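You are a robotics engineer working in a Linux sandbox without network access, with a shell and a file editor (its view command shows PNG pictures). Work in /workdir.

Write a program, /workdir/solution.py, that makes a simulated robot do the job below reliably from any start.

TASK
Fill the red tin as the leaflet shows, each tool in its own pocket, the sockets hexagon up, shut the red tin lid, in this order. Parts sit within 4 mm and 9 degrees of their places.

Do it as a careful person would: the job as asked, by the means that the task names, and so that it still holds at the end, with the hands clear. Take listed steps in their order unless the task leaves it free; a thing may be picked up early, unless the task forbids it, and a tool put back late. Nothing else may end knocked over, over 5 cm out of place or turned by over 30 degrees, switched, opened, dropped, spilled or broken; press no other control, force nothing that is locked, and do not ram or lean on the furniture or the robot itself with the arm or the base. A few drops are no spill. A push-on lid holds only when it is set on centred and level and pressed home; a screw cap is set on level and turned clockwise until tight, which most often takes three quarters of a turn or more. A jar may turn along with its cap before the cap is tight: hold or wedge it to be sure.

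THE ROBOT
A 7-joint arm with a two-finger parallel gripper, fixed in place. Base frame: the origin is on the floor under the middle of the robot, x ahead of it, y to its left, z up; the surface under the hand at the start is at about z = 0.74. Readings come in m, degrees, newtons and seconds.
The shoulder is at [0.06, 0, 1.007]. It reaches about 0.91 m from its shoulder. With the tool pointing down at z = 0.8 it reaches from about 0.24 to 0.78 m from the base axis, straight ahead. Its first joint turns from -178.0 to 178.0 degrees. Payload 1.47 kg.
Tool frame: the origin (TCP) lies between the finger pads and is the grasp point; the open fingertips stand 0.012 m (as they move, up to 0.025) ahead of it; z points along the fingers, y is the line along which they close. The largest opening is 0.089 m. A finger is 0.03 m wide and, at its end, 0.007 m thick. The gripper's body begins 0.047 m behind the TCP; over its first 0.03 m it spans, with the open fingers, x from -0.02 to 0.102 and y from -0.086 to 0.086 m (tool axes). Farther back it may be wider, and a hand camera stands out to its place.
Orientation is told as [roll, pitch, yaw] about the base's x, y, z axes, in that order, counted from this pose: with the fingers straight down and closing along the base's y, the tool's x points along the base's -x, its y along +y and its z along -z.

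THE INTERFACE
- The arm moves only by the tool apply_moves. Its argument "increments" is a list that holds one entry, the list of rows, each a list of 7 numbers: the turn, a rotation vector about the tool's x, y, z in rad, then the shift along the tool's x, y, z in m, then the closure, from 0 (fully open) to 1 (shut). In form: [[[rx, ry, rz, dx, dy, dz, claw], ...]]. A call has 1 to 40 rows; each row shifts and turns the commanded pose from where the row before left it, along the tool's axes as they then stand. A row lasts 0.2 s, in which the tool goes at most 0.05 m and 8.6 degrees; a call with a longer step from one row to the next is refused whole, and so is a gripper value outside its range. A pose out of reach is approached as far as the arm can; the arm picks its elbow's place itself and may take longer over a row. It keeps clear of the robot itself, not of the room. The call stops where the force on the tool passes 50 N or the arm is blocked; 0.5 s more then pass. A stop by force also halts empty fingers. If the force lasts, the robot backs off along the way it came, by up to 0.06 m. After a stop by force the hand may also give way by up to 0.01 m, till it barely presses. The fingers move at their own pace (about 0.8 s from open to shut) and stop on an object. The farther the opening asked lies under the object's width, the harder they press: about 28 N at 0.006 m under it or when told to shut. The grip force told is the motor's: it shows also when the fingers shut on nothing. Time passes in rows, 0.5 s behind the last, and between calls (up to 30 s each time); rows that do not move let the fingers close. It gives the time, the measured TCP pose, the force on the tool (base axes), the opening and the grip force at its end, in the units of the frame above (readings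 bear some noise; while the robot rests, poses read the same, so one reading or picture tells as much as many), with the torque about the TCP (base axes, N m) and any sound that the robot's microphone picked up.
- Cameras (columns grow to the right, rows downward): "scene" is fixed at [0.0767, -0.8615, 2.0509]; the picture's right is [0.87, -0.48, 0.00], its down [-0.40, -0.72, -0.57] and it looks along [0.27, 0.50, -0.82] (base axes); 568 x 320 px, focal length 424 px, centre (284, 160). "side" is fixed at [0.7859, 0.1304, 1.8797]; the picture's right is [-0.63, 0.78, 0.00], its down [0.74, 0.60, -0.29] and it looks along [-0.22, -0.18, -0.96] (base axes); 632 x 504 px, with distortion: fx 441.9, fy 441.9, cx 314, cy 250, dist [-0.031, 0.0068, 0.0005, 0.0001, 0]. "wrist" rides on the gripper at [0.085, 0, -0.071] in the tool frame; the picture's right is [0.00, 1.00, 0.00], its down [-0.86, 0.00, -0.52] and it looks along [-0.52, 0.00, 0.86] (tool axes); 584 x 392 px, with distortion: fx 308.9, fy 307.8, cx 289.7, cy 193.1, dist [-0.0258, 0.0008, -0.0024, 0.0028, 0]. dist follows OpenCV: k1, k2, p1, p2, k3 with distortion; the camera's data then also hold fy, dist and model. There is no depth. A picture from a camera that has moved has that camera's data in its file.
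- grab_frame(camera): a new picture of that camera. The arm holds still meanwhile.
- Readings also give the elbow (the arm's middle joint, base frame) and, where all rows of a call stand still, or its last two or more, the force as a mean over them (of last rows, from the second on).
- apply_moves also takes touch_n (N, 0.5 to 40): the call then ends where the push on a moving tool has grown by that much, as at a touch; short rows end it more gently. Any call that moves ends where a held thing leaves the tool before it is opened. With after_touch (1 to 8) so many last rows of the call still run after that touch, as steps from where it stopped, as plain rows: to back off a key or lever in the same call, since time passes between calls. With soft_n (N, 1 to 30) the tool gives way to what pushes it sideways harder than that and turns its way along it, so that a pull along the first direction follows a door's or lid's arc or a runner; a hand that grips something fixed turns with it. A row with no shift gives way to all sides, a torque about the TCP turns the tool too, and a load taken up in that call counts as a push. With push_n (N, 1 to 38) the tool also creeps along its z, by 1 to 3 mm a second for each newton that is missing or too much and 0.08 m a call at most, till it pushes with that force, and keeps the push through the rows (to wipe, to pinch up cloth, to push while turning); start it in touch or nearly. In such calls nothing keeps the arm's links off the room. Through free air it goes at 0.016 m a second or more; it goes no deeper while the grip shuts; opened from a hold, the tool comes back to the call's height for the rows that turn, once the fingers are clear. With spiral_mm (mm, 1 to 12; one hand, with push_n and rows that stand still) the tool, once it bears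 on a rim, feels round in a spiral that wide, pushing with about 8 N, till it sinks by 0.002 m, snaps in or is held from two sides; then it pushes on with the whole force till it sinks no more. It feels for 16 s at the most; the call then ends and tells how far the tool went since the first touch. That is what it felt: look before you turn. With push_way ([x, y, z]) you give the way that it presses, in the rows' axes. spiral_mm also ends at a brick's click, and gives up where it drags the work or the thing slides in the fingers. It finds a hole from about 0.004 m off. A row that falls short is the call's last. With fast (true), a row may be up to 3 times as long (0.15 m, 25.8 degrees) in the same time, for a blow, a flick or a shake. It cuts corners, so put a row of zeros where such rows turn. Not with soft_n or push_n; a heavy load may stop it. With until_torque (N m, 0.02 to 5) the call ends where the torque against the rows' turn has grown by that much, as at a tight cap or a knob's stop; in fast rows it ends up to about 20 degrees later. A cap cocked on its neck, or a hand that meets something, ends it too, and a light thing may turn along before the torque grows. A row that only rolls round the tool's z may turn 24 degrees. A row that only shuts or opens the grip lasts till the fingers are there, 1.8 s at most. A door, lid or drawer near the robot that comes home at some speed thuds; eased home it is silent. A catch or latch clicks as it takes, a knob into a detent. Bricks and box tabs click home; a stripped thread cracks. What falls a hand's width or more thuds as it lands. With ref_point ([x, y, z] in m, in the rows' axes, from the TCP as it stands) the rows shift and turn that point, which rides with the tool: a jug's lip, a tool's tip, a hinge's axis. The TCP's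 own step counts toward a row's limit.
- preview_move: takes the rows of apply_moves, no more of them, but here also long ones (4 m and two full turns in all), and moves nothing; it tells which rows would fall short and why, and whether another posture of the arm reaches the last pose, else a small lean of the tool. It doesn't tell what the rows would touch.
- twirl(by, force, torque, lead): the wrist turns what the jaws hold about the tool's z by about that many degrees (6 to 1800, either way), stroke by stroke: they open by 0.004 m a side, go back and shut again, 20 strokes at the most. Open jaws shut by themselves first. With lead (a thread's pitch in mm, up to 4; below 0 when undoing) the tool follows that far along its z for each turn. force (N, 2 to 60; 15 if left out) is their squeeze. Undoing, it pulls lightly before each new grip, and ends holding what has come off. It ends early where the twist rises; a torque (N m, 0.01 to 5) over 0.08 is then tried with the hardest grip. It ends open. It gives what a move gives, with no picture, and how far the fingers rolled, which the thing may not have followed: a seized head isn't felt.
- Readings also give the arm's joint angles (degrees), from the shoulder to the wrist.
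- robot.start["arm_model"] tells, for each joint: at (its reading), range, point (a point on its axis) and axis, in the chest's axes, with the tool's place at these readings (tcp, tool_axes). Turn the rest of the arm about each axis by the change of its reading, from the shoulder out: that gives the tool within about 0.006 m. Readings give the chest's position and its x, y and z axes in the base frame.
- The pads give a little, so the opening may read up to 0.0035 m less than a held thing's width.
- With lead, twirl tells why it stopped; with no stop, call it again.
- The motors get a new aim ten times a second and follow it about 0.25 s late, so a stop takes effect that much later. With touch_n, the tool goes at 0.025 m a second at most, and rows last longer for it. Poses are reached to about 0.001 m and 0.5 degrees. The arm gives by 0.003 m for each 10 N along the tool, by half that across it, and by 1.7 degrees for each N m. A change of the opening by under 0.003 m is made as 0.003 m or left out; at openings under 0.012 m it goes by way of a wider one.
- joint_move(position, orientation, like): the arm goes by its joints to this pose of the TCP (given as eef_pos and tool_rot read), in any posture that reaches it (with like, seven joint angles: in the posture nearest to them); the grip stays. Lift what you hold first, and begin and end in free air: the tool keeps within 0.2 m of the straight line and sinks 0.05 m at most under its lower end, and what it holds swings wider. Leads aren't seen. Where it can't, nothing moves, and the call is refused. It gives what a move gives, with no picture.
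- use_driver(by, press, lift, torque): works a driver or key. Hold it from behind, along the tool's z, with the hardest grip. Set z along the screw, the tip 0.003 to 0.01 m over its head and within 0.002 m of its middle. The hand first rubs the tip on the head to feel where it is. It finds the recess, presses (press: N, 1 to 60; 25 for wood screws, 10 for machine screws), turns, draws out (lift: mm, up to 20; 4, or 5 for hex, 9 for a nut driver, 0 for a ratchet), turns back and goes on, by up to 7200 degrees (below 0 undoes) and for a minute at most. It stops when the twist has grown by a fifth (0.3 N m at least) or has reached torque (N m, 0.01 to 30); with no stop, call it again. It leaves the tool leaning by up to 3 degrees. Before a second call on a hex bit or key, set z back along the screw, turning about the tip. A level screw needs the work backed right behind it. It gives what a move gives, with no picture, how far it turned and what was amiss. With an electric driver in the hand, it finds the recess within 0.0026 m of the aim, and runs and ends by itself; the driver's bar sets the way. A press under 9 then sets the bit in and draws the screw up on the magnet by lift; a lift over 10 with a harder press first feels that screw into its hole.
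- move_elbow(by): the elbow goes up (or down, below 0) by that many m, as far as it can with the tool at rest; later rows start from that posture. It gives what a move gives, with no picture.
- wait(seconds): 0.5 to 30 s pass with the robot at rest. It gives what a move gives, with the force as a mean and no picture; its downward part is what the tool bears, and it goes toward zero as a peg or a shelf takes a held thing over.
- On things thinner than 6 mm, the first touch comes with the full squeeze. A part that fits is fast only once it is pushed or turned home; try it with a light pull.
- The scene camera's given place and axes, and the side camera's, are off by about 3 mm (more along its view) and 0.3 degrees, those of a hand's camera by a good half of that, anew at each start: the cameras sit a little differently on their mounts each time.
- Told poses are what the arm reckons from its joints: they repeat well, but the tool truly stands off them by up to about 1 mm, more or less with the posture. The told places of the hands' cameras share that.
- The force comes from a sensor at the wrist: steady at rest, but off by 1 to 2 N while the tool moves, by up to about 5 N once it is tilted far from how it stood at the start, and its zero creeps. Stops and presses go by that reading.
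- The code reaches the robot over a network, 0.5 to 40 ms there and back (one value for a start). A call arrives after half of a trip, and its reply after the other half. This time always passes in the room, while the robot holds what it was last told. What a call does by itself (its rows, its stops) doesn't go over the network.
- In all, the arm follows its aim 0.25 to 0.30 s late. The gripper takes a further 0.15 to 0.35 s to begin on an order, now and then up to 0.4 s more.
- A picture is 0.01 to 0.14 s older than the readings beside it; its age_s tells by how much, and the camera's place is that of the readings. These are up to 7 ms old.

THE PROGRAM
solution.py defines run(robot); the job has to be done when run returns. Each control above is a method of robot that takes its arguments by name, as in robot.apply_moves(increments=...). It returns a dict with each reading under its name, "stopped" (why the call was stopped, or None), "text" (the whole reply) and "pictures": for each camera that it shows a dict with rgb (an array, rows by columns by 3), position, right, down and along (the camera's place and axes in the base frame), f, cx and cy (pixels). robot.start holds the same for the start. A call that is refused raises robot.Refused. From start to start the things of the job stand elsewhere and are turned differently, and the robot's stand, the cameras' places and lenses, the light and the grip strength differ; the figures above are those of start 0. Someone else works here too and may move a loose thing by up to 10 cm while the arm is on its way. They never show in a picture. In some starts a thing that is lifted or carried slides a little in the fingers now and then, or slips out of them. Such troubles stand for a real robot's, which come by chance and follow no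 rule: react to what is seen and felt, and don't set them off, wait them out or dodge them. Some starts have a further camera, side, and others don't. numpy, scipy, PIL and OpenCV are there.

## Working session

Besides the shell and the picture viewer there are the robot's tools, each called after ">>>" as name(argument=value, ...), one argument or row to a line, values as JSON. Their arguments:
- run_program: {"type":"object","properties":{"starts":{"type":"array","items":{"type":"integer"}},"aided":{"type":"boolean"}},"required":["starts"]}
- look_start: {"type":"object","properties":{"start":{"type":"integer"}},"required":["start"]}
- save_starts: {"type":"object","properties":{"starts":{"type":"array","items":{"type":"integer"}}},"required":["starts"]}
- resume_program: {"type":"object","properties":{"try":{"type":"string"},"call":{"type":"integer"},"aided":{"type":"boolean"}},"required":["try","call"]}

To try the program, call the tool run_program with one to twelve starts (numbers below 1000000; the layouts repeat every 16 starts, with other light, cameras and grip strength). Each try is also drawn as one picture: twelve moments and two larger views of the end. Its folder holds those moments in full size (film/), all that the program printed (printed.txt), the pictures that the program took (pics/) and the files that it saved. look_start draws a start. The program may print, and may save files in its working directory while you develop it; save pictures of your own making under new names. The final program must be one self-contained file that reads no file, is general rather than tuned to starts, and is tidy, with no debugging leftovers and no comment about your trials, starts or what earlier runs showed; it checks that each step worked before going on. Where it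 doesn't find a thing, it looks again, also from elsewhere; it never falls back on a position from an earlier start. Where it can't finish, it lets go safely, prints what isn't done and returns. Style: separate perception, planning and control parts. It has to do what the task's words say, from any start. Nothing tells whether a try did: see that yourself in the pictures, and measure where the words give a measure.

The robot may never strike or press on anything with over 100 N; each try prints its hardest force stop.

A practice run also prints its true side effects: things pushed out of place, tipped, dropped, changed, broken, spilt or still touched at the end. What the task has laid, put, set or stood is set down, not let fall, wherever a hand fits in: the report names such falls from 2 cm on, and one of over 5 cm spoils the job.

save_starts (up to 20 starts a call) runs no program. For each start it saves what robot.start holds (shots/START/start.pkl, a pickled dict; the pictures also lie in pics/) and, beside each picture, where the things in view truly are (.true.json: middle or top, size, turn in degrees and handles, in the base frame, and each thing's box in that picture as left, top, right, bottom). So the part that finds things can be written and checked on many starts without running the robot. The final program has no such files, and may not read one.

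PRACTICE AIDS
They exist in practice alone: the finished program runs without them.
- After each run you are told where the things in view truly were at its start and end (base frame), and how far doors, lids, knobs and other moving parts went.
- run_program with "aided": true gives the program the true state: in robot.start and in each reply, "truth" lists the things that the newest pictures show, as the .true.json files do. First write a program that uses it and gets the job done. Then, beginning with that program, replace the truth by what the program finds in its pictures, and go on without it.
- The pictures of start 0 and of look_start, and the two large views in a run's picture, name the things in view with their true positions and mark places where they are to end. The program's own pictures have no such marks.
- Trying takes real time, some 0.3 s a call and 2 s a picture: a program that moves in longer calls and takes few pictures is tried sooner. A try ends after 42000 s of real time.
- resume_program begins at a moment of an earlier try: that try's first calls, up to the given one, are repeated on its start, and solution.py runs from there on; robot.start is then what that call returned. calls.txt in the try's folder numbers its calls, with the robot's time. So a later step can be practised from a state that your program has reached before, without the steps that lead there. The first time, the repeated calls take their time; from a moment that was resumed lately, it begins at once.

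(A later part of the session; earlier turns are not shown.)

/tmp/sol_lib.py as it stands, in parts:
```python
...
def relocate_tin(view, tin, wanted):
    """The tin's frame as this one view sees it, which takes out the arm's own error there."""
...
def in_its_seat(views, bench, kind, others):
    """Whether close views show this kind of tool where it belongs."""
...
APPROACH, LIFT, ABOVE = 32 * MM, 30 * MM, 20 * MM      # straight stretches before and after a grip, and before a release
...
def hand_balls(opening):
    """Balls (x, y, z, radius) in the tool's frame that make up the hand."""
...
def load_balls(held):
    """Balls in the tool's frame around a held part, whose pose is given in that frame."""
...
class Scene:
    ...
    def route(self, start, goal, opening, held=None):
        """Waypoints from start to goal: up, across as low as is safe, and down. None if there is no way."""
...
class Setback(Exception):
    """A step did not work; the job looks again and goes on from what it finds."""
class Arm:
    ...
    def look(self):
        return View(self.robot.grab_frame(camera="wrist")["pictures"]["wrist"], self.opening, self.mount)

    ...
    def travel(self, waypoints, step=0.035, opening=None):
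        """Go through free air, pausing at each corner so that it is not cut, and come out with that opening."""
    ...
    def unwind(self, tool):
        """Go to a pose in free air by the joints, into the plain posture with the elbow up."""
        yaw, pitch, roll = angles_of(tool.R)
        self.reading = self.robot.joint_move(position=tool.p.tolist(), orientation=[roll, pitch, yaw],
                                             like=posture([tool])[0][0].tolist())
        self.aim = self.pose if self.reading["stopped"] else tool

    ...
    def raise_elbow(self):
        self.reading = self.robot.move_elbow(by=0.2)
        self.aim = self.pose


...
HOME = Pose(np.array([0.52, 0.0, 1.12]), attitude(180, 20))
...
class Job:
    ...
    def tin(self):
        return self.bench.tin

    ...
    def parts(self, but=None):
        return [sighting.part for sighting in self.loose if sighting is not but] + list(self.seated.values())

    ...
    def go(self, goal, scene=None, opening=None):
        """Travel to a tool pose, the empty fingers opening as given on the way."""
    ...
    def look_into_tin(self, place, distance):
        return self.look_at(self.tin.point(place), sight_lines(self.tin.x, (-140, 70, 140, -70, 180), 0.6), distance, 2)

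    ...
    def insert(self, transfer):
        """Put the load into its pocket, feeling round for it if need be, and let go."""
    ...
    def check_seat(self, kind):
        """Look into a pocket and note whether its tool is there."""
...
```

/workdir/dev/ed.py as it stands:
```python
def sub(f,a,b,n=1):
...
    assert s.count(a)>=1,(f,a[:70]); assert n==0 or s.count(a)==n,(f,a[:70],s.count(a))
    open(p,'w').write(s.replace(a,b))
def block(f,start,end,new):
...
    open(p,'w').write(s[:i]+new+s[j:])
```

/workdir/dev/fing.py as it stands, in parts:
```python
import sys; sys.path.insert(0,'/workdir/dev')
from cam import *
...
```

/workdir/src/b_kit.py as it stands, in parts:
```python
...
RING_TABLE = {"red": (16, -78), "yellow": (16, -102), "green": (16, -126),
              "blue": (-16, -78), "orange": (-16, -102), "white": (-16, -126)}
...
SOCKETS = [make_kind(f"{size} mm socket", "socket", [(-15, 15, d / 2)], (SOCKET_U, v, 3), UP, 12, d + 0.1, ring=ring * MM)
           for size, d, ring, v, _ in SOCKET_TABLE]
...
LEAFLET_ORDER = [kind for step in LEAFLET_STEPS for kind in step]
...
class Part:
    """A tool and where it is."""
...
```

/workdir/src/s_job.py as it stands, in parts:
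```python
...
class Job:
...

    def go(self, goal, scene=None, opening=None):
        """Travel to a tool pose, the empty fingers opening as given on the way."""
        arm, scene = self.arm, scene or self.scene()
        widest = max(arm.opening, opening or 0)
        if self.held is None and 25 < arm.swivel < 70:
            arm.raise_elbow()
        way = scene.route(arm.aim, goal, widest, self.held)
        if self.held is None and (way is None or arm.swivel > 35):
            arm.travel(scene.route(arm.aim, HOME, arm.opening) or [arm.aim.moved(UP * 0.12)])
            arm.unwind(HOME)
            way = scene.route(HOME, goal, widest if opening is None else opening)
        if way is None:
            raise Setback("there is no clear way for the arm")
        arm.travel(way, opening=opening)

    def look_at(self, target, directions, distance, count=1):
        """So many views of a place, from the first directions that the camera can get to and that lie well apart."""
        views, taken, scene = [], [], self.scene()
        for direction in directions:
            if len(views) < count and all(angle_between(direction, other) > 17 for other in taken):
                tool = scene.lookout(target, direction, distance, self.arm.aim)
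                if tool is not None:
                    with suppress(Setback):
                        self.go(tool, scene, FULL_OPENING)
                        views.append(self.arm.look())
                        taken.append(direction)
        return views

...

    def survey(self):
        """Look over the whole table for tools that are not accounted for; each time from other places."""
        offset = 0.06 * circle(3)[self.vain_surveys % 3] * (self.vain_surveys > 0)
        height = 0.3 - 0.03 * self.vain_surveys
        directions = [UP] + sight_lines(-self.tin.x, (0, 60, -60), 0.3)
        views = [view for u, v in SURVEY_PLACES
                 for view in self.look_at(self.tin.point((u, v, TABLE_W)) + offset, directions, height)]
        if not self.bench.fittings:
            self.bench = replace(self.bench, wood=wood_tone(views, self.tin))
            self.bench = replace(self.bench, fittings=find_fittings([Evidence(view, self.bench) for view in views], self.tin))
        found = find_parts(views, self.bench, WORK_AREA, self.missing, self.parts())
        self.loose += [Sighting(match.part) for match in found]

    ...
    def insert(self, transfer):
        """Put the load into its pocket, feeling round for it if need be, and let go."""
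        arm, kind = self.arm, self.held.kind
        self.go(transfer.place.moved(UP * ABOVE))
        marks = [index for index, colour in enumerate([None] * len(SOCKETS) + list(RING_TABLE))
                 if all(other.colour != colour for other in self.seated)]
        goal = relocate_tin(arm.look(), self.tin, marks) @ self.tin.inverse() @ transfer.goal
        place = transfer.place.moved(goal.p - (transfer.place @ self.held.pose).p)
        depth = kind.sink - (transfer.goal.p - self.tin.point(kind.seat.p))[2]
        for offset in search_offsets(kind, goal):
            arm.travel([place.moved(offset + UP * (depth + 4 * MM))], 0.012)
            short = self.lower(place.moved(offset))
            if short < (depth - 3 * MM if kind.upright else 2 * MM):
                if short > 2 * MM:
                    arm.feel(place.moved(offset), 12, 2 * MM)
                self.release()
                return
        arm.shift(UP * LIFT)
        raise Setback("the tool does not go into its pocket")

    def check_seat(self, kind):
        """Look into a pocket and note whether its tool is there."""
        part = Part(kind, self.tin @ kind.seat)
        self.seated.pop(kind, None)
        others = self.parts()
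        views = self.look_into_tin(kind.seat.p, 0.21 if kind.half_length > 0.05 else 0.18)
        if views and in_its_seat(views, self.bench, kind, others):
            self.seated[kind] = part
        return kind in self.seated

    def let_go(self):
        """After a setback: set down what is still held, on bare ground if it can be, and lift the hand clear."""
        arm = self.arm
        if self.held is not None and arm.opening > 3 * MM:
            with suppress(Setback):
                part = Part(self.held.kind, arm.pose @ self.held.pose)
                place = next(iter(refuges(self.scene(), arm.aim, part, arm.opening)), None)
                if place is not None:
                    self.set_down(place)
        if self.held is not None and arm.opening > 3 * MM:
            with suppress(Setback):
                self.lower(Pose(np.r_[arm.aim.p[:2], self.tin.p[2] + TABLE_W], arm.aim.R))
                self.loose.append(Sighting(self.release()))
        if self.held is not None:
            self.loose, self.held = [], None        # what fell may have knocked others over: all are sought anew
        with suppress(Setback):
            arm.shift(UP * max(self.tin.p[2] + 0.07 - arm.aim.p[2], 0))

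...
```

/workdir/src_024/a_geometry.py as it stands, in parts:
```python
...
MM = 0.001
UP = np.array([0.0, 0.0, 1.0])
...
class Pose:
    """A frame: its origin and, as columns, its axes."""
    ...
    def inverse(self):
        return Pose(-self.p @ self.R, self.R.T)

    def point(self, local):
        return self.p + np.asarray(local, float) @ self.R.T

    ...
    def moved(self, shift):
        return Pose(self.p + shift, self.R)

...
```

```bash
cd /workdir; grep -n "route(" src/*.py dev/scenario.py dev/chaos.py dev/spy.py; grep -n "seated" src/*.py dev/*.py | grep -v "^dev/t_" | cut -c1-170; cat dev/ed.py; cat src/f_details.py | sed -n 120,211p
```

```text
src/p_planning.py:130:    def route(self, start, goal, opening, held=None):
src/p_planning.py:294:        return scene.route(start, pick.moved(-pick.z * APPROACH), width + room) is not None
src/p_planning.py:315:            if scene.route(transfer.pick.moved(UP * LIFT), transfer.place.moved(UP * ABOVE), transfer.width, held):
src/p_planning.py:398:            if scene.room(way, 0) > clearance and posture(way)[2].all() and scene.route(start, way[2], 0):
src/p_planning.py:413:        if scene.route(tool, place.moved(UP * ABOVE), opening, Part(part.kind, tool.inverse() @ part.pose)):
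src/s_job.py:47:        way = scene.route(arm.aim, goal, widest, self.held)
src/s_job.py:49:            arm.travel(scene.route(arm.aim, HOME, arm.opening) or [arm.aim.moved(UP * 0.12)])
src/s_job.py:51:            way = scene.route(HOME, goal, widest if opening is None else opening)
dev/scenario.py:18:                if s.scene().route(arm.aim,tool.moved(UP*.03),arm.opening,s.held) and posture([tool])[2][0]: break
src/f_details.py:190:    seated = Part(kind, bench.tin @ kind.seat)
src/f_details.py:192:        tint = shank_tint(views, seated)
src/f_details.py:195:        rim = fit_rim(views, Rim.of(seated), 0.7 * MM, 1 * MM, grow=0.3 * MM)
src/f_details.py:196:        return rim.contrast > CLEAR_RIM and np.linalg.norm(rim.centre - Rim.of(seated).centre) < 3.5 * MM
src/f_details.py:197:    match = fit_part([Evidence(view, bench, others) for view in views], bench, seated, 2 * MM)
src/s_job.py:21:        self.loose, self.seated = [], {}
src/s_job.py:31:        return [kind for kind in LEAFLET_ORDER if kind not in self.seated]
src/s_job.py:34:        return [sighting.part for sighting in self.loose if sighting is not but] + list(self.seated.values())
src/s_job.py:241:                 if all(other.colour != colour for other in self.seated)]
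src/s_job.py:259:        self.seated.pop(kind, None)
src/s_job.py:263:            self.seated[kind] = part
src/s_job.py:264:        return kind in self.seated
src/s_job.py:318:                self.seated[kind] = part
src/s_job.py:333:                    if kind not in self.seated:
src/s_job.py:346:                    others = [part for part in self.seated.values() if part.kind is not kind]
src/s_job.py:347:                    if kind not in self.seated or not views or not in_its_seat(views, self.bench, kind, others):
dev/scenario.py:28:        if kind not in s.seated: break
def sub(f,a,b,n=1):
    p='/workdir/src/'+f.removesuffix('.py')+'.py'; s=open(p).read()
    assert s.count(a)>=1,(f,a[:70]); assert n==0 or s.count(a)==n,(f,a[:70],s.count(a))
    open(p,'w').write(s.replace(a,b))
def block(f,start,end,new):
    p='/workdir/src/'+f.removesuffix('.py')+'.py'; s=open(p).read(); i=s.index(start); j=s.index(end,i+1) if end else len(s)
    open(p,'w').write(s[:i]+new+s[j:])

@dataclass(eq=False)
class Sighting:
    """A loose tool as last seen. A socket's size and a bit's colour are known only from a close look."""
    part: Part
    studied: bool = False
    out_of_reach: bool = False
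    failed_grips: list = field(default_factory=list)
    rings: list = field(default_factory=list)       # readings of a socket's ring, with their weights
    tint: np.ndarray = None

    @property
    def given_up(self):
        return self.out_of_reach or len(self.failed_grips) >= 4

    def misfit(self, kind, bench):
        """How unlike a kind of its family it is."""
        if kind.family == "bit":
            return tint_gap(self.tint, bench.tints[kind.colour] + SHANK_SHADE) ** 2
        if kind.family == "socket":
            sizes, weights = np.transpose(self.rings + [(self.part.kind.ring, (2.5 * MM) ** -2)])
            return np.sum(np.log1p((sizes - kind.ring) ** 2 * weights / 4))
        return float(self.part.kind is not kind)


def identify(sightings, kinds, bench):
    """The sighting for each kind, so that the whole family fits best."""
    misfits = np.array([[sighting.misfit(kind, bench) + 3 * sighting.given_up for sighting in sightings] for kind in kinds])
    return {kinds[row]: sightings[column] for row, column in zip(*linear_sum_assignment(misfits))}


def study(views, bench, place, missing, others):
    """The tool that close views show at about this place, or None."""
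    found = find_parts(views, bench, bench.tin.local(place)[:2, None] + (-0.016, 0.016), missing, others)
    if not found:
        return None
    evidences = [Evidence(view, bench, others) for view in views]
    part = min(found, key=lambda match: np.linalg.norm((match.part.pose.p - place)[:2])).part
    part = fit_part(evidences, bench, part, 1.5 * MM).part
    if part.kind.family == "bit":
        return Sighting(part, studied=True, tint=shank_tint(views, part))
    if part.kind.family != "socket":
        return Sighting(part, studied=True)
    if part.standing:
        rim = find_rim(views, part)
        if rim.contrast > CLEAR_RIM and hexagon_ahead(views, rim.socket()) < -0.2:
            return Sighting(rim.socket().reversed(), studied=True)
        laid = None if rim.contrast > CLEAR_RIM else fit_lying(evidences, bench, part)
        if laid is None:
            return Sighting(rim.socket(), studied=True, rings=[ring_size(view, rim) for view in views])
        part = laid
    return Sighting(part if hexagon_ahead(views, part) > 0 else part.reversed(), studied=True)


def confirm(view, bench, sighting, others):
    """Whether a last look before the grip still shows a tool in its place; a socket is measured once more."""
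    part = sighting.part
    if part.kind.family == "socket" and not part.fallen:
        rim = fit_rim([view], Rim.of(part), 0.7 * MM, grow=0.3 * MM)
        shift = rim.centre - Rim.of(part).centre
        if rim.contrast > CLEAR_RIM and np.linalg.norm(shift) < 2.5 * MM:
            sighting.part = Part(part.kind, part.pose.moved(shift))
            sighting.rings.append(ring_size(view, rim))
            return True
    match = Match.of([Evidence(view, bench, others)], part)
    return match.quality > 0.4 or match.views < 0.1


def in_its_seat(views, bench, kind, others):
    """Whether close views show this kind of tool where it belongs."""
    seated = Part(kind, bench.tin @ kind.seat)
    if kind.family == "bit":
        tint = shank_tint(views, seated)
        return tint_gap(tint, bench.tints[kind.colour] + SHANK_SHADE) < tint_gap(tint, bench.tints["hole"])
    if kind.family == "socket":
        rim = fit_rim(views, Rim.of(seated), 0.7 * MM, 1 * MM, grow=0.3 * MM)
        return rim.contrast > CLEAR_RIM and np.linalg.norm(rim.centre - Rim.of(seated).centre) < 3.5 * MM
    match = fit_part([Evidence(view, bench, others) for view in views], bench, seated, 2 * MM)
    return match.quality > 0.5 and match.part.at_home(bench.tin)


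def lid_angle(view, tin):
    """The angle at which the lid best covers what is red in a view from above."""
    red = soft(view.tone @ (0, 0.5, -2) / 0.8) - 0.5

    def covered(angle):
        return np.sum((red * view.free)[view.shows(lid_solid(tin, angle))])

    rough = max(np.arange(0, LID_OPEN + 1, 5), key=covered)
    return max(np.clip(rough + np.arange(-4, 5), 0, LID_OPEN), key=covered)
```

```bash
cd /workdir; cp -r src src_028; cat > /tmp/e.py <<'E'
import sys; sys.path.insert(0,'/workdir/dev')
from ed import *
sub('p_planning','''    def route(self, start, goal, opening, held=None):
        """Waypoints from start to goal: up, across as low as is safe, and down. None if there is no way."""
        balls = hand_balls(opening) if held is None else np.vstack([hand_balls(opening), load_balls(held)])
''','''    def route(self, start, goal, openings, held=None):
        """Waypoints from start to goal for any of these openings: up, across as low as is safe, and down; or None."""
        balls = np.vstack([hand_balls(opening) for opening in openings] + ([load_balls(held)] if held else []))
''')
sub('p_planning','pick.moved(-pick.z * APPROACH), width + room)','pick.moved(-pick.z * APPROACH), [width + room])')
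sub('p_planning','transfer.place.moved(UP * ABOVE), transfer.width, held)','transfer.place.moved(UP * ABOVE), [transfer.width], held)')
sub('p_planning','scene.route(start, way[2], 0)','scene.route(start, way[2], [0])')
sub('p_planning','place.moved(UP * ABOVE), opening, Part(','place.moved(UP * ABOVE), [opening], Part(')
block('s_job','    def go(self','    def look_at','''    def go(self, goal, scene=None, opening=None):
        """Travel to a tool pose, the empty fingers opening as given on the way."""
        arm, scene = self.arm, scene or self.scene()
        final = arm.opening if opening is None else opening
        if self.held is None and 25 < arm.swivel < 70:
            arm.raise_elbow()
        way = scene.route(arm.aim, goal, {arm.opening, final}, self.held)
        if self.held is None and (way is None or arm.swivel > 35):
            arm.travel(scene.route(arm.aim, HOME, [arm.opening]) or [arm.aim.moved(UP * 0.12)])
            arm.unwind(HOME)
            way = scene.route(HOME, goal, [final])
        if way is None:
            raise Setback("there is no clear way for the arm")
        arm.travel(way, opening=opening)

''')
sub('s_job','self.loose, self.seated = [], {}','self.loose, self.seated = [], set()')
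sub('s_job','''        return [sighting.part for sighting in self.loose if sighting is not but] + list(self.seated.values())
''','''        """All tools whose places are known, but for one sighting or seated kind."""
        seated = [Part(kind, self.tin @ kind.seat) for kind in LEAFLET_ORDER if kind in self.seated and kind is not but]
        return [sighting.part for sighting in self.loose if sighting is not but] + seated
''')
sub('s_job','''        marks = [index for index, colour in enumerate([None] * len(SOCKETS) + list(RING_TABLE))
                 if all(other.colour != colour for other in self.seated)]
        goal = relocate_tin(arm.look(), self.tin, marks) @ self.tin.inverse() @ transfer.goal
        place = transfer.place.moved(goal.p - (transfer.place @ self.held.pose).p)
        depth = kind.sink - (transfer.goal.p - self.tin.point(kind.seat.p))[2]
''','''        depth = kind.sink - (transfer.goal.p - self.tin.point(kind.seat.p))[2]
        in_tin = self.tin.inverse() @ transfer.goal
        goal = self.follow_tin() @ in_tin
        place = transfer.place.moved(goal.p - (transfer.place @ self.held.pose).p)
''')
sub('s_job','''    def survey(self):''','''    def follow_tin(self):
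        """The tin's frame as it is seen from here. If the tin has been nudged, that is its place from now on."""
        marks = [index for index, colour in enumerate([None] * len(SOCKETS) + list(RING_TABLE))
                 if all(other.colour != colour for other in self.seated)]
        seen = relocate_tin(self.arm.look(), self.tin, marks)
        if np.linalg.norm((seen.p - self.tin.p)[:2]) > 1.6 * MM:
            self.bench = replace(self.bench, tin=Pose(np.r_[seen.p[:2], self.tin.p[2]], seen.R))
        return seen

    def survey(self):''')
block('s_job','    def check_seat','    def let_go','''    def check_seat(self, kind):
        """Look into a pocket and note whether its tool is there."""
        views = self.look_into_tin(kind.seat.p, 0.21 if kind.half_length > 0.05 else 0.18)
        self.seated.discard(kind)
        if views and in_its_seat(views, self.bench, kind, self.parts()):
            self.seated.add(kind)
        return kind in self.seated

''')
sub('s_job','                self.seated[kind] = part\n','                self.seated.add(kind)\n')
sub('s_job','''                    others = [part for part in self.seated.values() if part.kind is not kind]
                    if kind not in self.seated or not views or not in_its_seat(views, self.bench, kind, others):
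''','''                    if kind not in self.seated or not views or not in_its_seat(views, self.bench, kind, self.parts(kind)):
''')
sub('../dev/scenario','tool.moved(UP*.03),arm.opening,s.held','tool.moved(UP*.03),[arm.opening],s.held')
E
python3 /tmp/e.py; dev/build.sh dev/spy.py; cat src/a_geometry.py | sed -n 1,60p; sed -n 75,166p src/b_kit.py
```

```text
2132 solution.py
"""Fill the red tin as its leaflet shows, then shut the lid.

The file has five parts: geometry, the kit's dimensions, perception (pictures to poses),
planning (poses to grips and routes) and control (the arm and the job itself).
Lengths are in metres, angles in degrees, forces in newtons.
"""
from contextlib import suppress
from dataclasses import dataclass, field, replace
from functools import cache, cached_property
from itertools import islice, product

import cv2
import numpy as np
from scipy import ndimage
from scipy.optimize import least_squares, linear_sum_assignment
from scipy.spatial.transform import Rotation

# ======================================================================================
# Geometry
# ======================================================================================

MM = 0.001
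UP = np.array([0.0, 0.0, 1.0])
FINGERS_DOWN = np.diag([-1.0, 1.0, -1.0])


def unit(v):
    return v / np.maximum(np.linalg.norm(v, axis=-1, keepdims=True), 1e-12)


def dot(a, b):
    return np.sum(a * b, axis=-1)


def angle_between(a, b):
    return np.degrees(np.arccos(np.clip(dot(unit(a), unit(b)), -1, 1)))


def wrapped(degrees):
    return (degrees + 180) % 360 - 180


def turn(axis, degrees):
    return Rotation.from_rotvec(np.asarray(axis, float) * np.radians(degrees)).as_matrix()


def attitude(yaw, pitch=0.0, roll=0.0):
    """The tool's axes for the robot's angles; a positive pitch raises the camera's side."""
    return Rotation.from_euler("xyz", [roll, pitch, yaw], degrees=True).as_matrix() @ FINGERS_DOWN


def angles_of(axes):
    """Yaw, pitch and roll of the tool's axes."""
    return Rotation.from_matrix(axes @ FINGERS_DOWN).as_euler("xyz", degrees=True)[::-1]


def circle(count):
    """Level unit vectors, evenly spread."""
    angles = np.arange(count) * 2 * np.pi / count
    return np.column_stack([np.cos(angles), np.sin(angles), 0 * angles])
              make_kind("short extension", "extension", [(-37.5, -26.5, 4.9), (-26.5, 13.5, 5.6), (13.5, 37.5, 8.65)],
                        (-51.9, -79.5, -0.3), (0, 1, 0), 9, 10.8, -6)]
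LEAFLET_STEPS = [SOCKETS[:4], SOCKETS[4:], BITS, RATCHETS, EXTENSIONS]
LEAFLET_ORDER = [kind for step in LEAFLET_STEPS for kind in step]


@dataclass(frozen=True, eq=False)
class Part:
    """A tool and where it is."""
    kind: Kind
    pose: Pose

    @property
    def standing(self):
        return abs(self.pose.x[2]) > 0.8

    @property
    def fallen(self):
        """Whether a socket or bit lies on its side or stands on its head."""
        return self.kind.upright and self.pose.x[2] <= 0.8

    def reversed(self):
        return Part(self.kind, Pose.along(self.pose.p, -self.pose.x))

    def at_home(self, tin):
        """Whether it is down in its pocket, the right way round."""
        seat = tin @ self.kind.seat
        off = self.pose.p - seat.p
        askew = angle_between(self.pose.x, seat.x) > (9 if self.kind.upright else 4.5)
        return np.linalg.norm(off[:2]) < 4 * MM and -5 * MM < off[2] < 3 * MM and not askew


def part_solids(part):
    """Cylinders that make up a part."""
    solids = [Solid.between(part.pose, (a, -r, -r), (b, r, r), round=True) for a, b, r in part.kind.body]
    if part.kind.head:
        place, radius, half = part.kind.head
        drive = part.pose @ Pose(np.array([place, 0, 0]), turn((0, 1, 0), -90))
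        solids.append(Solid.between(drive, (-half, -radius, -radius), (21 * MM, radius, radius), round=True))
    return solids


def floor_level(uv, foam=0.0):
    """The w of the foam, the board or the table at these places of the tin's frame."""
    uv = np.asarray(uv)[..., :2]
    in_tin = np.all(np.abs(uv) < TIN_HALF, axis=-1)
    on_board = np.all(np.abs(uv - BOARD_MIDDLE) < BOARD_HALF, axis=-1)
    return np.where(in_tin, foam, np.where(on_board, BOARD_W, TABLE_W))


def in_trough(uv):
    return np.all((TROUGH[::2] < uv[:2]) & (uv[:2] < TROUGH[1::2]))


def is_rack(fitting):
    return fitting.half.max() > RACK_LENGTH / 2


def lid_frame(tin, angle):
    """The lid at an angle: x runs from its free edge to the hinge, z out of its top."""
    return tin @ Pose(HINGE, turn((0, 1, 0), angle))


def board_solid(tin):
    return Solid.between(tin, (*(BOARD_MIDDLE - BOARD_HALF), TABLE_W), (*(BOARD_MIDDLE + BOARD_HALF), BOARD_W))


def tin_solid(tin):
    return Solid.between(tin, (*-TIN_HALF, BOARD_W), (*TIN_HALF, RIM_W))


def lid_solid(tin, angle):
    return Solid.between(lid_frame(tin, angle), (-LID_LENGTH, -TIN_HALF[1], 0), (0, TIN_HALF[1], LID_DEPTH))


def leaflet_solid(tin, v_from=-WALL_V):
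    foot = tin @ Pose(np.array([LEAFLET_FOOT_U, 0, TABLE_W]), turn((0, 1, 0), LEAFLET_LEAN))
    return Solid.between(foot, (0, v_from, 0), (0.1, WALL_V, 0.31))


# The hand, in the tool's frame.
FULL_OPENING = 88.8 * MM
PAD_HALF, FINGER_END = 15 * MM, 7 * MM       # half of a finger's width, and its thickness at the end
CAMERA_MOUNT = np.array([0.0857, 0.0, -0.0713])
CAMERA_LOOKS = unit(np.array([-0.52, 0.0, 0.86]))


def fingertip_reach(opening):
    """How far the fingertips stand ahead of the TCP; they swing on links."""
    return np.sqrt(0.055 ** 2 - (0.035465 - (FULL_OPENING - opening) / 2) ** 2) - 0.0299
```

```bash
cd /workdir; sed -n 60,143p src/a_geometry.py; sed -n 1,96p src/c_views.py; cat src/d_evidence.py
```

```text
    return np.column_stack([np.cos(angles), np.sin(angles), 0 * angles])


def level_normal(axis):
    """A level direction at right angles to each axis."""
    return unit(np.cross(UP, axis) + [0, 1e-9, 0])


@dataclass(frozen=True, eq=False)
class Pose:
    """A frame: its origin and, as columns, its axes."""
    p: np.ndarray
    R: np.ndarray

    @staticmethod
    def along(centre, axis):
        """The frame whose x runs along the axis and whose y is level."""
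        x = unit(np.asarray(axis, float))
        y = level_normal(x)
        return Pose(np.asarray(centre, float), np.column_stack([x, y, np.cross(x, y)]))

    def __matmul__(self, other):
        return Pose(self.point(other.p), self.R @ other.R)

    def inverse(self):
        return Pose(-self.p @ self.R, self.R.T)

    def point(self, local):
        return self.p + np.asarray(local, float) @ self.R.T

    def local(self, world):
        return (np.asarray(world, float) - self.p) @ self.R

    def moved(self, shift):
        return Pose(self.p + shift, self.R)

    @property
    def x(self):
        return self.R[:, 0]

    @property
    def y(self):
        return self.R[:, 1]

    @property
    def z(self):
        return self.R[:, 2]


@dataclass(frozen=True, eq=False)
class Solid:
    """A box, or a cylinder along its frame's x."""
    frame: Pose
    half: np.ndarray
    round: bool = False

    @staticmethod
    def between(frame, low, high, round=False):
        low, high = np.array(low, float), np.array(high, float)
        return Solid(Pose(frame.point((low + high) / 2), frame.R), (high - low) / 2, round)

    def grown(self, by):
        return replace(self, half=self.half + by)

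    def corners(self):
        across = circle(12)[:, :2] if self.round else list(product((-1, 1), repeat=2))
        return self.frame.point(self.half * [(end, y, z) for end in (-1, 1) for y, z in across])

    def distance(self, points):
        """Signed distance of points from the surface."""
        q = np.abs(self.frame.local(points))
        if self.round:
            gap = np.stack([q[..., 0] - self.half[0], np.hypot(q[..., 1], q[..., 2]) - self.half[1]], -1)
        else:
            gap = q - self.half
        return np.linalg.norm(np.maximum(gap, 0), axis=-1) + np.minimum(gap.max(-1), 0)

    def met_by(self, origin, rays):
        """Which rays from the origin pass through the solid's box."""
        start, heading = self.frame.local(origin), rays @ self.frame.R + 1e-9
        middle, spread = -start / heading, self.half / np.abs(heading)
        return np.maximum((middle - spread).max(-1), 0) < (middle + spread).min(-1)


# ======================================================================================
# Perception: cameras and the tin
# ======================================================================================

class View:
    """A picture, freed of distortion, with its camera. `mount` corrects the told place: shift, then rotation vector."""

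    def __init__(self, picture, opening=None, mount=np.zeros(6)):
        self.picture, self.opening = picture, opening
        left, _, right = np.linalg.svd(np.column_stack([picture["right"], picture["down"], picture["along"]]))
        self.told = Pose(np.array(picture["position"], float), left @ right)
        self.camera = self.corrected(mount)
        self.focal = np.array([picture["f"], picture.get("fy", picture["f"])])
        self.centre = np.array([picture["cx"], picture["cy"]])
        raw = np.asarray(picture["rgb"], np.uint8)
        lens = np.array([[self.focal[0], 0, self.centre[0]], [0, self.focal[1], self.centre[1]], [0, 0, 1]])
        bend = np.array(picture.get("dist", np.zeros(5)), float)
        maps = cv2.initUndistortRectifyMap(lens, bend, None, lens, raw.shape[1::-1], cv2.CV_32FC1)
        self.rgb = cv2.remap(raw, *maps, cv2.INTER_CUBIC, borderMode=cv2.BORDER_REPLICATE)

    def corrected(self, mount):
        return self.told @ Pose(mount[:3], Rotation.from_rotvec(mount[3:]).as_matrix())

    def project(self, points, camera=None):
        seen = (camera or self.camera).local(points)
        return seen[..., :2] / np.maximum(seen[..., 2:], 0.005) * self.focal + self.centre

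    @staticmethod
    def sample(image, pixels):
        """The image's values at the pixels; zero outside it."""
        flat = np.asarray(pixels, np.float32).reshape(-1, 2)
        grid = np.pad(flat, ((0, -len(flat) % 1024), (0, 0))).reshape(-1, 1024, 2)
        values = cv2.remap(image, grid, None, cv2.INTER_LINEAR).reshape(grid.shape[0] * 1024, -1)
        return values[:len(flat)].reshape(pixels.shape[:-1] + image.shape[2:])

    def at(self, image, points):
        return self.sample(image, self.project(points))

    def cover(self, mask, corners, value=0):
        """Paint the outline of a convex solid into a mask."""
        cv2.fillConvexPoly(mask, cv2.convexHull(np.round(self.project(corners)).astype(np.int32)), value)

    @cached_property
    def free(self):
        """1 where the picture is not hidden by the fingers."""
        mask = np.ones(self.rgb.shape[:2], np.float32)
        if self.opening is not None:
            down = np.cross(CAMERA_LOOKS, (0, 1, 0))
            tool = self.told @ Pose(CAMERA_MOUNT, np.column_stack([(0, 1, 0), down, CAMERA_LOOKS])).inverse()
            tip, gap = fingertip_reach(self.opening), self.opening / 2
            for side, (front, back, inner, outer, half) in product((-1, 1), FINGER_BLOCKS):
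                corners = product((-half, half), (side * (gap + inner), side * (gap + outer)), (tip - front, tip - back))
                self.cover(mask, tool.point(list(corners)))
        return cv2.erode(mask, np.ones((5, 5)), borderValue=0)

    @property
    def rays(self):
        """The line of sight of every pixel."""
        columns, rows = (np.arange(size) for size in self.rgb.shape[1::-1])
        right, down, along = self.camera.R.T
        sideways = np.outer((columns - self.centre[0]) / self.focal[0], right) + along
        return sideways.astype(np.float32) + np.outer((rows - self.centre[1]) / self.focal[1], down).astype(np.float32)[:, None]

    def shows(self, solid):
        return solid.met_by(self.camera.p, self.rays)

    @property
    def tone(self):
        """Per pixel: lightness, warmth (red against blue) and greenness, on a log scale."""
        red, green, blue = np.moveaxis(np.log(cv2.GaussianBlur(self.rgb.astype(np.float32), (0, 0), 0.7) + 12), -1, 0)
        return np.dstack([(red + green + blue) / 3, red - blue, green - (red + blue) / 2])

    @cached_property
    def grey(self):
        return self.rgb.mean(axis=2, dtype=np.float32)

    @cached_property
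    def brightness(self):
        return self.rgb.max(axis=2).astype(np.float32)


# A finger as blocks: from and to behind its tip, from and to outside its pad, half width.
FINGER_BLOCKS = np.array([(0, 37, 0, 7.5, 15), (11, 40, 3, 14, 15), (38, 56, 3, 20, 15), (54, 75, 3, 32, 16)]) * MM


def plane_grid(frame, u_range, v_range, step, w=0.0):
    """Points of a level grid in a frame; rows follow u, columns follow v."""
    u, v = np.meshgrid(np.arange(*u_range, step), np.arange(*v_range, step), indexing="ij")
    return frame.point(np.stack([u, v, np.zeros_like(u) + w], -1))


def foam_pattern(uv):
    """How bright the foam is at these places: dark but for its rings and numbers."""
    from_ring = np.linalg.norm(uv[..., None, :2] - RING_MARKS[:, :2], axis=-1).min(-1)
    on_number = np.all(np.abs(uv[..., None, :2] - NUMBER_MARKS[:, :2]) < (4 * MM, 6 * MM), axis=-1).any(-1)
    return (((from_ring > RING_HOLE) & (from_ring < RING_RADIUS)) + 0.4 * on_number).astype(np.float32)
# ======================================================================================
# Perception: what in a picture is a tool
# ======================================================================================

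BRIGHT, ANY, WOODEN, KNOWN = range(4)
WORK_AREA = np.array([(-0.31, 0.23), (-0.55, 0.55)])      # u and v limits of the search for loose things


@dataclass(frozen=True, eq=False)
class Bench:
    """What stays put: the tin, the tone of the wood, the tones of the foam and its rings, and the fittings."""
    tin: Pose
    wood: np.ndarray = None
    tints: dict = None
    fittings: tuple = ()

    @property
    def racks(self):
        return list(filter(is_rack, self.fittings))

    def floor(self, points, foam=0.0, rack=RACK_HEIGHT):
        """The height of whatever carries a thing at these points."""
        level = self.tin.p[2] + floor_level(self.tin.local(points), foam)
        for solid in self.racks:
            level = level + rack * np.all(np.abs(solid.frame.local(points))[..., :2] < solid.half[:2] - 2 * MM, axis=-1)
        return level

    def stands(self, kind, where):
        """A socket or bit standing there on each level within reach of its foot; a bit in the rack stands in its hole."""
        foot = where + np.vstack([np.zeros(3), 9 * MM * circle(8)])
        rack = RACK_HEIGHT - RACK_HOLE * (kind.family == "bit")
        levels = np.unique([self.floor(foot, foam, rack) for foam in (0.0, -kind.sink)])
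        return [Part(kind, Pose.along(np.r_[where[:2], level + kind.half_length], UP)) for level in levels]


def ground_points(view, tin, w):
    """Where each pixel's ray meets a level of the tin's frame, as u and v."""
    rays = view.rays
    reach = (tin.p[2] + w - view.camera.p[2]) / np.minimum(rays[..., 2:], -1e-3)
    return tin.local(view.camera.p + rays * reach)[..., :2]


def surfaces(view, tin):
    """Masks of the pixels that would show the table, the board and the foam if nothing lay on them."""
    clear = view.free > 0.5
    for solid in (lid_solid(tin, LID_OPEN), leaflet_solid(tin, LEAFLET_FROM_V)):
        clear &= ~view.shows(solid.grown(4 * MM))
    beside_tin = clear & ~view.shows(tin_solid(tin).grown(2 * MM))
    table = np.all(np.abs(ground_points(view, tin, TABLE_W) - WORK_AREA.mean(1)) < np.ptp(WORK_AREA, axis=1) / 2 + 0.015, -1)
    board = np.all(np.abs(ground_points(view, tin, BOARD_W) - BOARD_MIDDLE) < BOARD_HALF - 2.5 * MM, axis=-1)
    foam = np.all([np.abs(ground_points(view, tin, w)) < TIN_HALF - 5 * MM for w in (0, RIM_W)], axis=(0, -1))
    return table & beside_tin & ~view.shows(board_solid(tin).grown(2 * MM)), board & beside_tin, foam & clear


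def wood_tone(views, tin):
    """The usual tone of the wood in this light."""
    return np.median(np.concatenate([view.tone[::3, ::3][surfaces(view, tin)[0][::3, ::3]] for view in views]), axis=0)


def foam_tints(views, tin):
    """The tones of the coloured rings, and of the holes in them, in this light."""
    def tint(points):
        seen = [view.at(view.tone, points)[view.at(view.free, points) > 0.5] for view in views]
        return np.median(np.concatenate(seen), axis=0)

    tints = {colour: tint(tin.point(mark + 6 * MM * circle(16))) for colour, mark in zip(RING_TABLE, RING_MARKS)}
    return {**tints, "hole": tint(tin.point(RING_MARKS))}


def backdrop(tone, bare, size):
    """The tone of the bare ground, carried on smoothly under whatever covers it."""
    small = cv2.resize(tone, None, fx=0.25, fy=0.25, interpolation=cv2.INTER_AREA)
    bare = cv2.resize(bare.astype(np.float32), None, fx=0.25, fy=0.25, interpolation=cv2.INTER_AREA) > 0.9
    guess = np.median(small[bare] if bare.any() else small.reshape(-1, 3), axis=0)
    for spread, tolerance in ((4 * size, 3), (2 * size, 3), (size, 2), (size / 2, 2)):
        unlike = np.linalg.norm((small - guess) / (0.25, 0.08, 0.06), axis=-1) / tolerance
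        weight = (bare / (1 + unlike ** 4)).astype(np.float32)
        total = cv2.GaussianBlur(small * weight[..., None], (0, 0), spread / 4)
        guess = (total + 0.03 * guess) / (cv2.GaussianBlur(weight, (0, 0), spread / 4)[..., None] + 0.03)
    return cv2.resize(guess.astype(np.float32), tone.shape[1::-1])


def soft(x):
    """0 well below one, 1 well above it."""
    x = np.maximum(x, 0) ** 4
    return x / (1 + x)


def disc(radius):
    return cv2.getStructuringElement(cv2.MORPH_ELLIPSE, (2 * int(radius) + 1,) * 2)


class Evidence:
    """Per pixel of a view: does it stand out brightly, stand out at all, show a wooden fitting, and does it count?"""

    def __init__(self, view, bench, known=()):
        self.view, tin = view, bench.tin
        tone, per_metre = view.tone, view.focal[0] / (view.camera.p[2] - tin.p[2] - BOARD_W)
        slope = np.hypot(*np.gradient(cv2.GaussianBlur(tone[..., 0], (0, 0), 0.8)))
        warmer, greener = np.moveaxis(tone - bench.wood, -1, 0)[1:]
        like_wood = 1 - soft(np.hypot(warmer / np.where(warmer < 0, 0.18, 0.34), greener / 0.13))
        self.maps = np.zeros(tone.shape[:2] + (4,), np.float32)
        table, board, foam = surfaces(view, tin)
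        for mask, scales in ((table, (0.3, 0.2, 0.13)), (board, (0.2, 0.11, 0.1)), (foam, (0.45, 0.25, 0.15))):
            if mask.sum() < 400:
                continue
            busy = (slope > 2.5 * np.median(slope[mask]) + 0.015) & ndimage.binary_erosion(mask, iterations=2)
            busy = cv2.morphologyEx(busy.astype(np.uint8), cv2.MORPH_CLOSE, disc(0.006 * per_metre))
            wooden = like_wood * (mask is board)
            bare = mask & (busy == 0) & (wooden < 0.5)
            ground = backdrop(tone, bare, 0.01 * per_metre)
            dark = soft((ground[..., 0] - tone[..., 0]) / 0.55)
            off, to_lit = (tone - ground) / scales, (np.median(tone[bare if bare.any() else mask], axis=0) - ground) / scales
            off -= to_lit * np.clip(dot(off, to_lit) / (dot(to_lit, to_lit) + 1e-6), 0, 1)[..., None]     # a shadow's edge
            off[..., 0] = np.maximum(off[..., 0], 0)
            bright = soft(np.linalg.norm(off, axis=-1)).astype(np.float32) * cv2.dilate(busy, disc(2))
            bright = cv2.morphologyEx(bright * (1 - wooden) * mask, cv2.MORPH_CLOSE, disc(0.0015 * per_metre))
            filled = cv2.morphologyEx(np.maximum(bright, dark * (1 - wooden) * mask), cv2.MORPH_CLOSE, disc(0.004 * per_metre))
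            layers = [bright, filled * (1 - wooden), wooden, np.ones_like(dark)]
            self.maps[mask] = np.dstack(layers)[mask]
        for rack in bench.racks:
            self.mark_rack(rack, tone, per_metre)
        self.maps = cv2.GaussianBlur(self.maps, (0, 0), 1.3)
        self.maps *= np.clip((-unit(view.rays)[..., 2:] - 0.55) / 0.25, 0, 1).astype(np.float32)      # flat sights tell little
        self.erase([tin.point(mark + 10 * MM * circle(8)) for mark in MARKS])
        self.discount(known)

    def mark_rack(self, rack, tone, per_metre):
        """On the rack's plain top any change of tone stands out, but for its black, empty holes."""
        wooden = cv2.morphologyEx((self.maps[..., WOODEN] > 0.5).astype(np.uint8), cv2.MORPH_CLOSE, disc(0.008 * per_metre))
        top = self.view.shows(Solid(rack.frame.moved(UP * rack.half[2]), np.r_[rack.half[:2] - 2 * MM, 0.1 * MM]))
        top &= cv2.erode(wooden, disc(0.0015 * per_metre + 1)) > 0
        if top.sum() > 200:
            off = tone - backdrop(tone, top, 0.02 * per_metre)
            unlike = soft(np.linalg.norm(off / (0.22, 0.14, 0.09), axis=-1))
            hole = soft(-off[..., 0] / 0.85) * (1 - soft(np.hypot(off[..., 1] / 0.75, off[..., 2] / 0.2)))
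            self.maps[top, :WOODEN] = (unlike * (1 - hole))[top, None]

    def erase(self, bodies):
        """Let the pixels that show these convex bodies count for nothing."""
        kept = np.ones(self.maps.shape[:2], np.float32)
        for corners in bodies:
            if self.view.camera.local(corners)[:, 2].min() > 0.02:
                self.view.cover(kept, corners)
        self.maps *= kept[..., None]

    def discount(self, parts):
        """Keep only what these parts leave unexplained."""
        self.erase([solid.grown(1.5 * MM).corners() for part in parts for solid in part_solids(part)])

    def sees(self, point):
        x, y = self.view.project(point)
        height, width = self.maps.shape[:2]
        return -40 < x < width + 40 and -40 < y < height + 40


def mean_evidence(evidences, points):
    """The layers at points in space, averaged over the views that show them; the last layer counts those views."""
    total = sum(evidence.view.at(evidence.maps, points) for evidence in evidences)
    total[..., :KNOWN] /= np.maximum(total[..., KNOWN:], 1)
    return total


def find_fittings(evidences, tin):
    """Boxes around the wooden rack, rests and stops on the board."""
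    step, low = 1 * MM, BOARD_MIDDLE - BOARD_HALF
    grid = plane_grid(tin, *np.column_stack([low, BOARD_MIDDLE + BOARD_HALF]), step, BOARD_W + 10 * MM)
    wooden = (mean_evidence(evidences, grid)[..., WOODEN] > 0.6).astype(np.uint8)
    wooden = cv2.morphologyEx(cv2.morphologyEx(wooden, cv2.MORPH_OPEN, disc(1)), cv2.MORPH_CLOSE, disc(3))
    fittings = []
    for outline in cv2.findContours(wooden, cv2.RETR_EXTERNAL, cv2.CHAIN_APPROX_NONE)[0]:
        middle, size, angle = cv2.minAreaRect(np.ascontiguousarray(outline[..., ::-1]))
        if cv2.contourArea(outline) > 20:
            height = RACK_HEIGHT if max(size) * step > RACK_LENGTH else REST_HEIGHT
            frame = tin @ Pose(np.r_[low + np.array(middle) * step, BOARD_W + height / 2], turn(UP, angle))
            fittings.append(Solid(frame, np.r_[(np.array(size) + 1) * step, height] / 2))
    return tuple(fittings)
```

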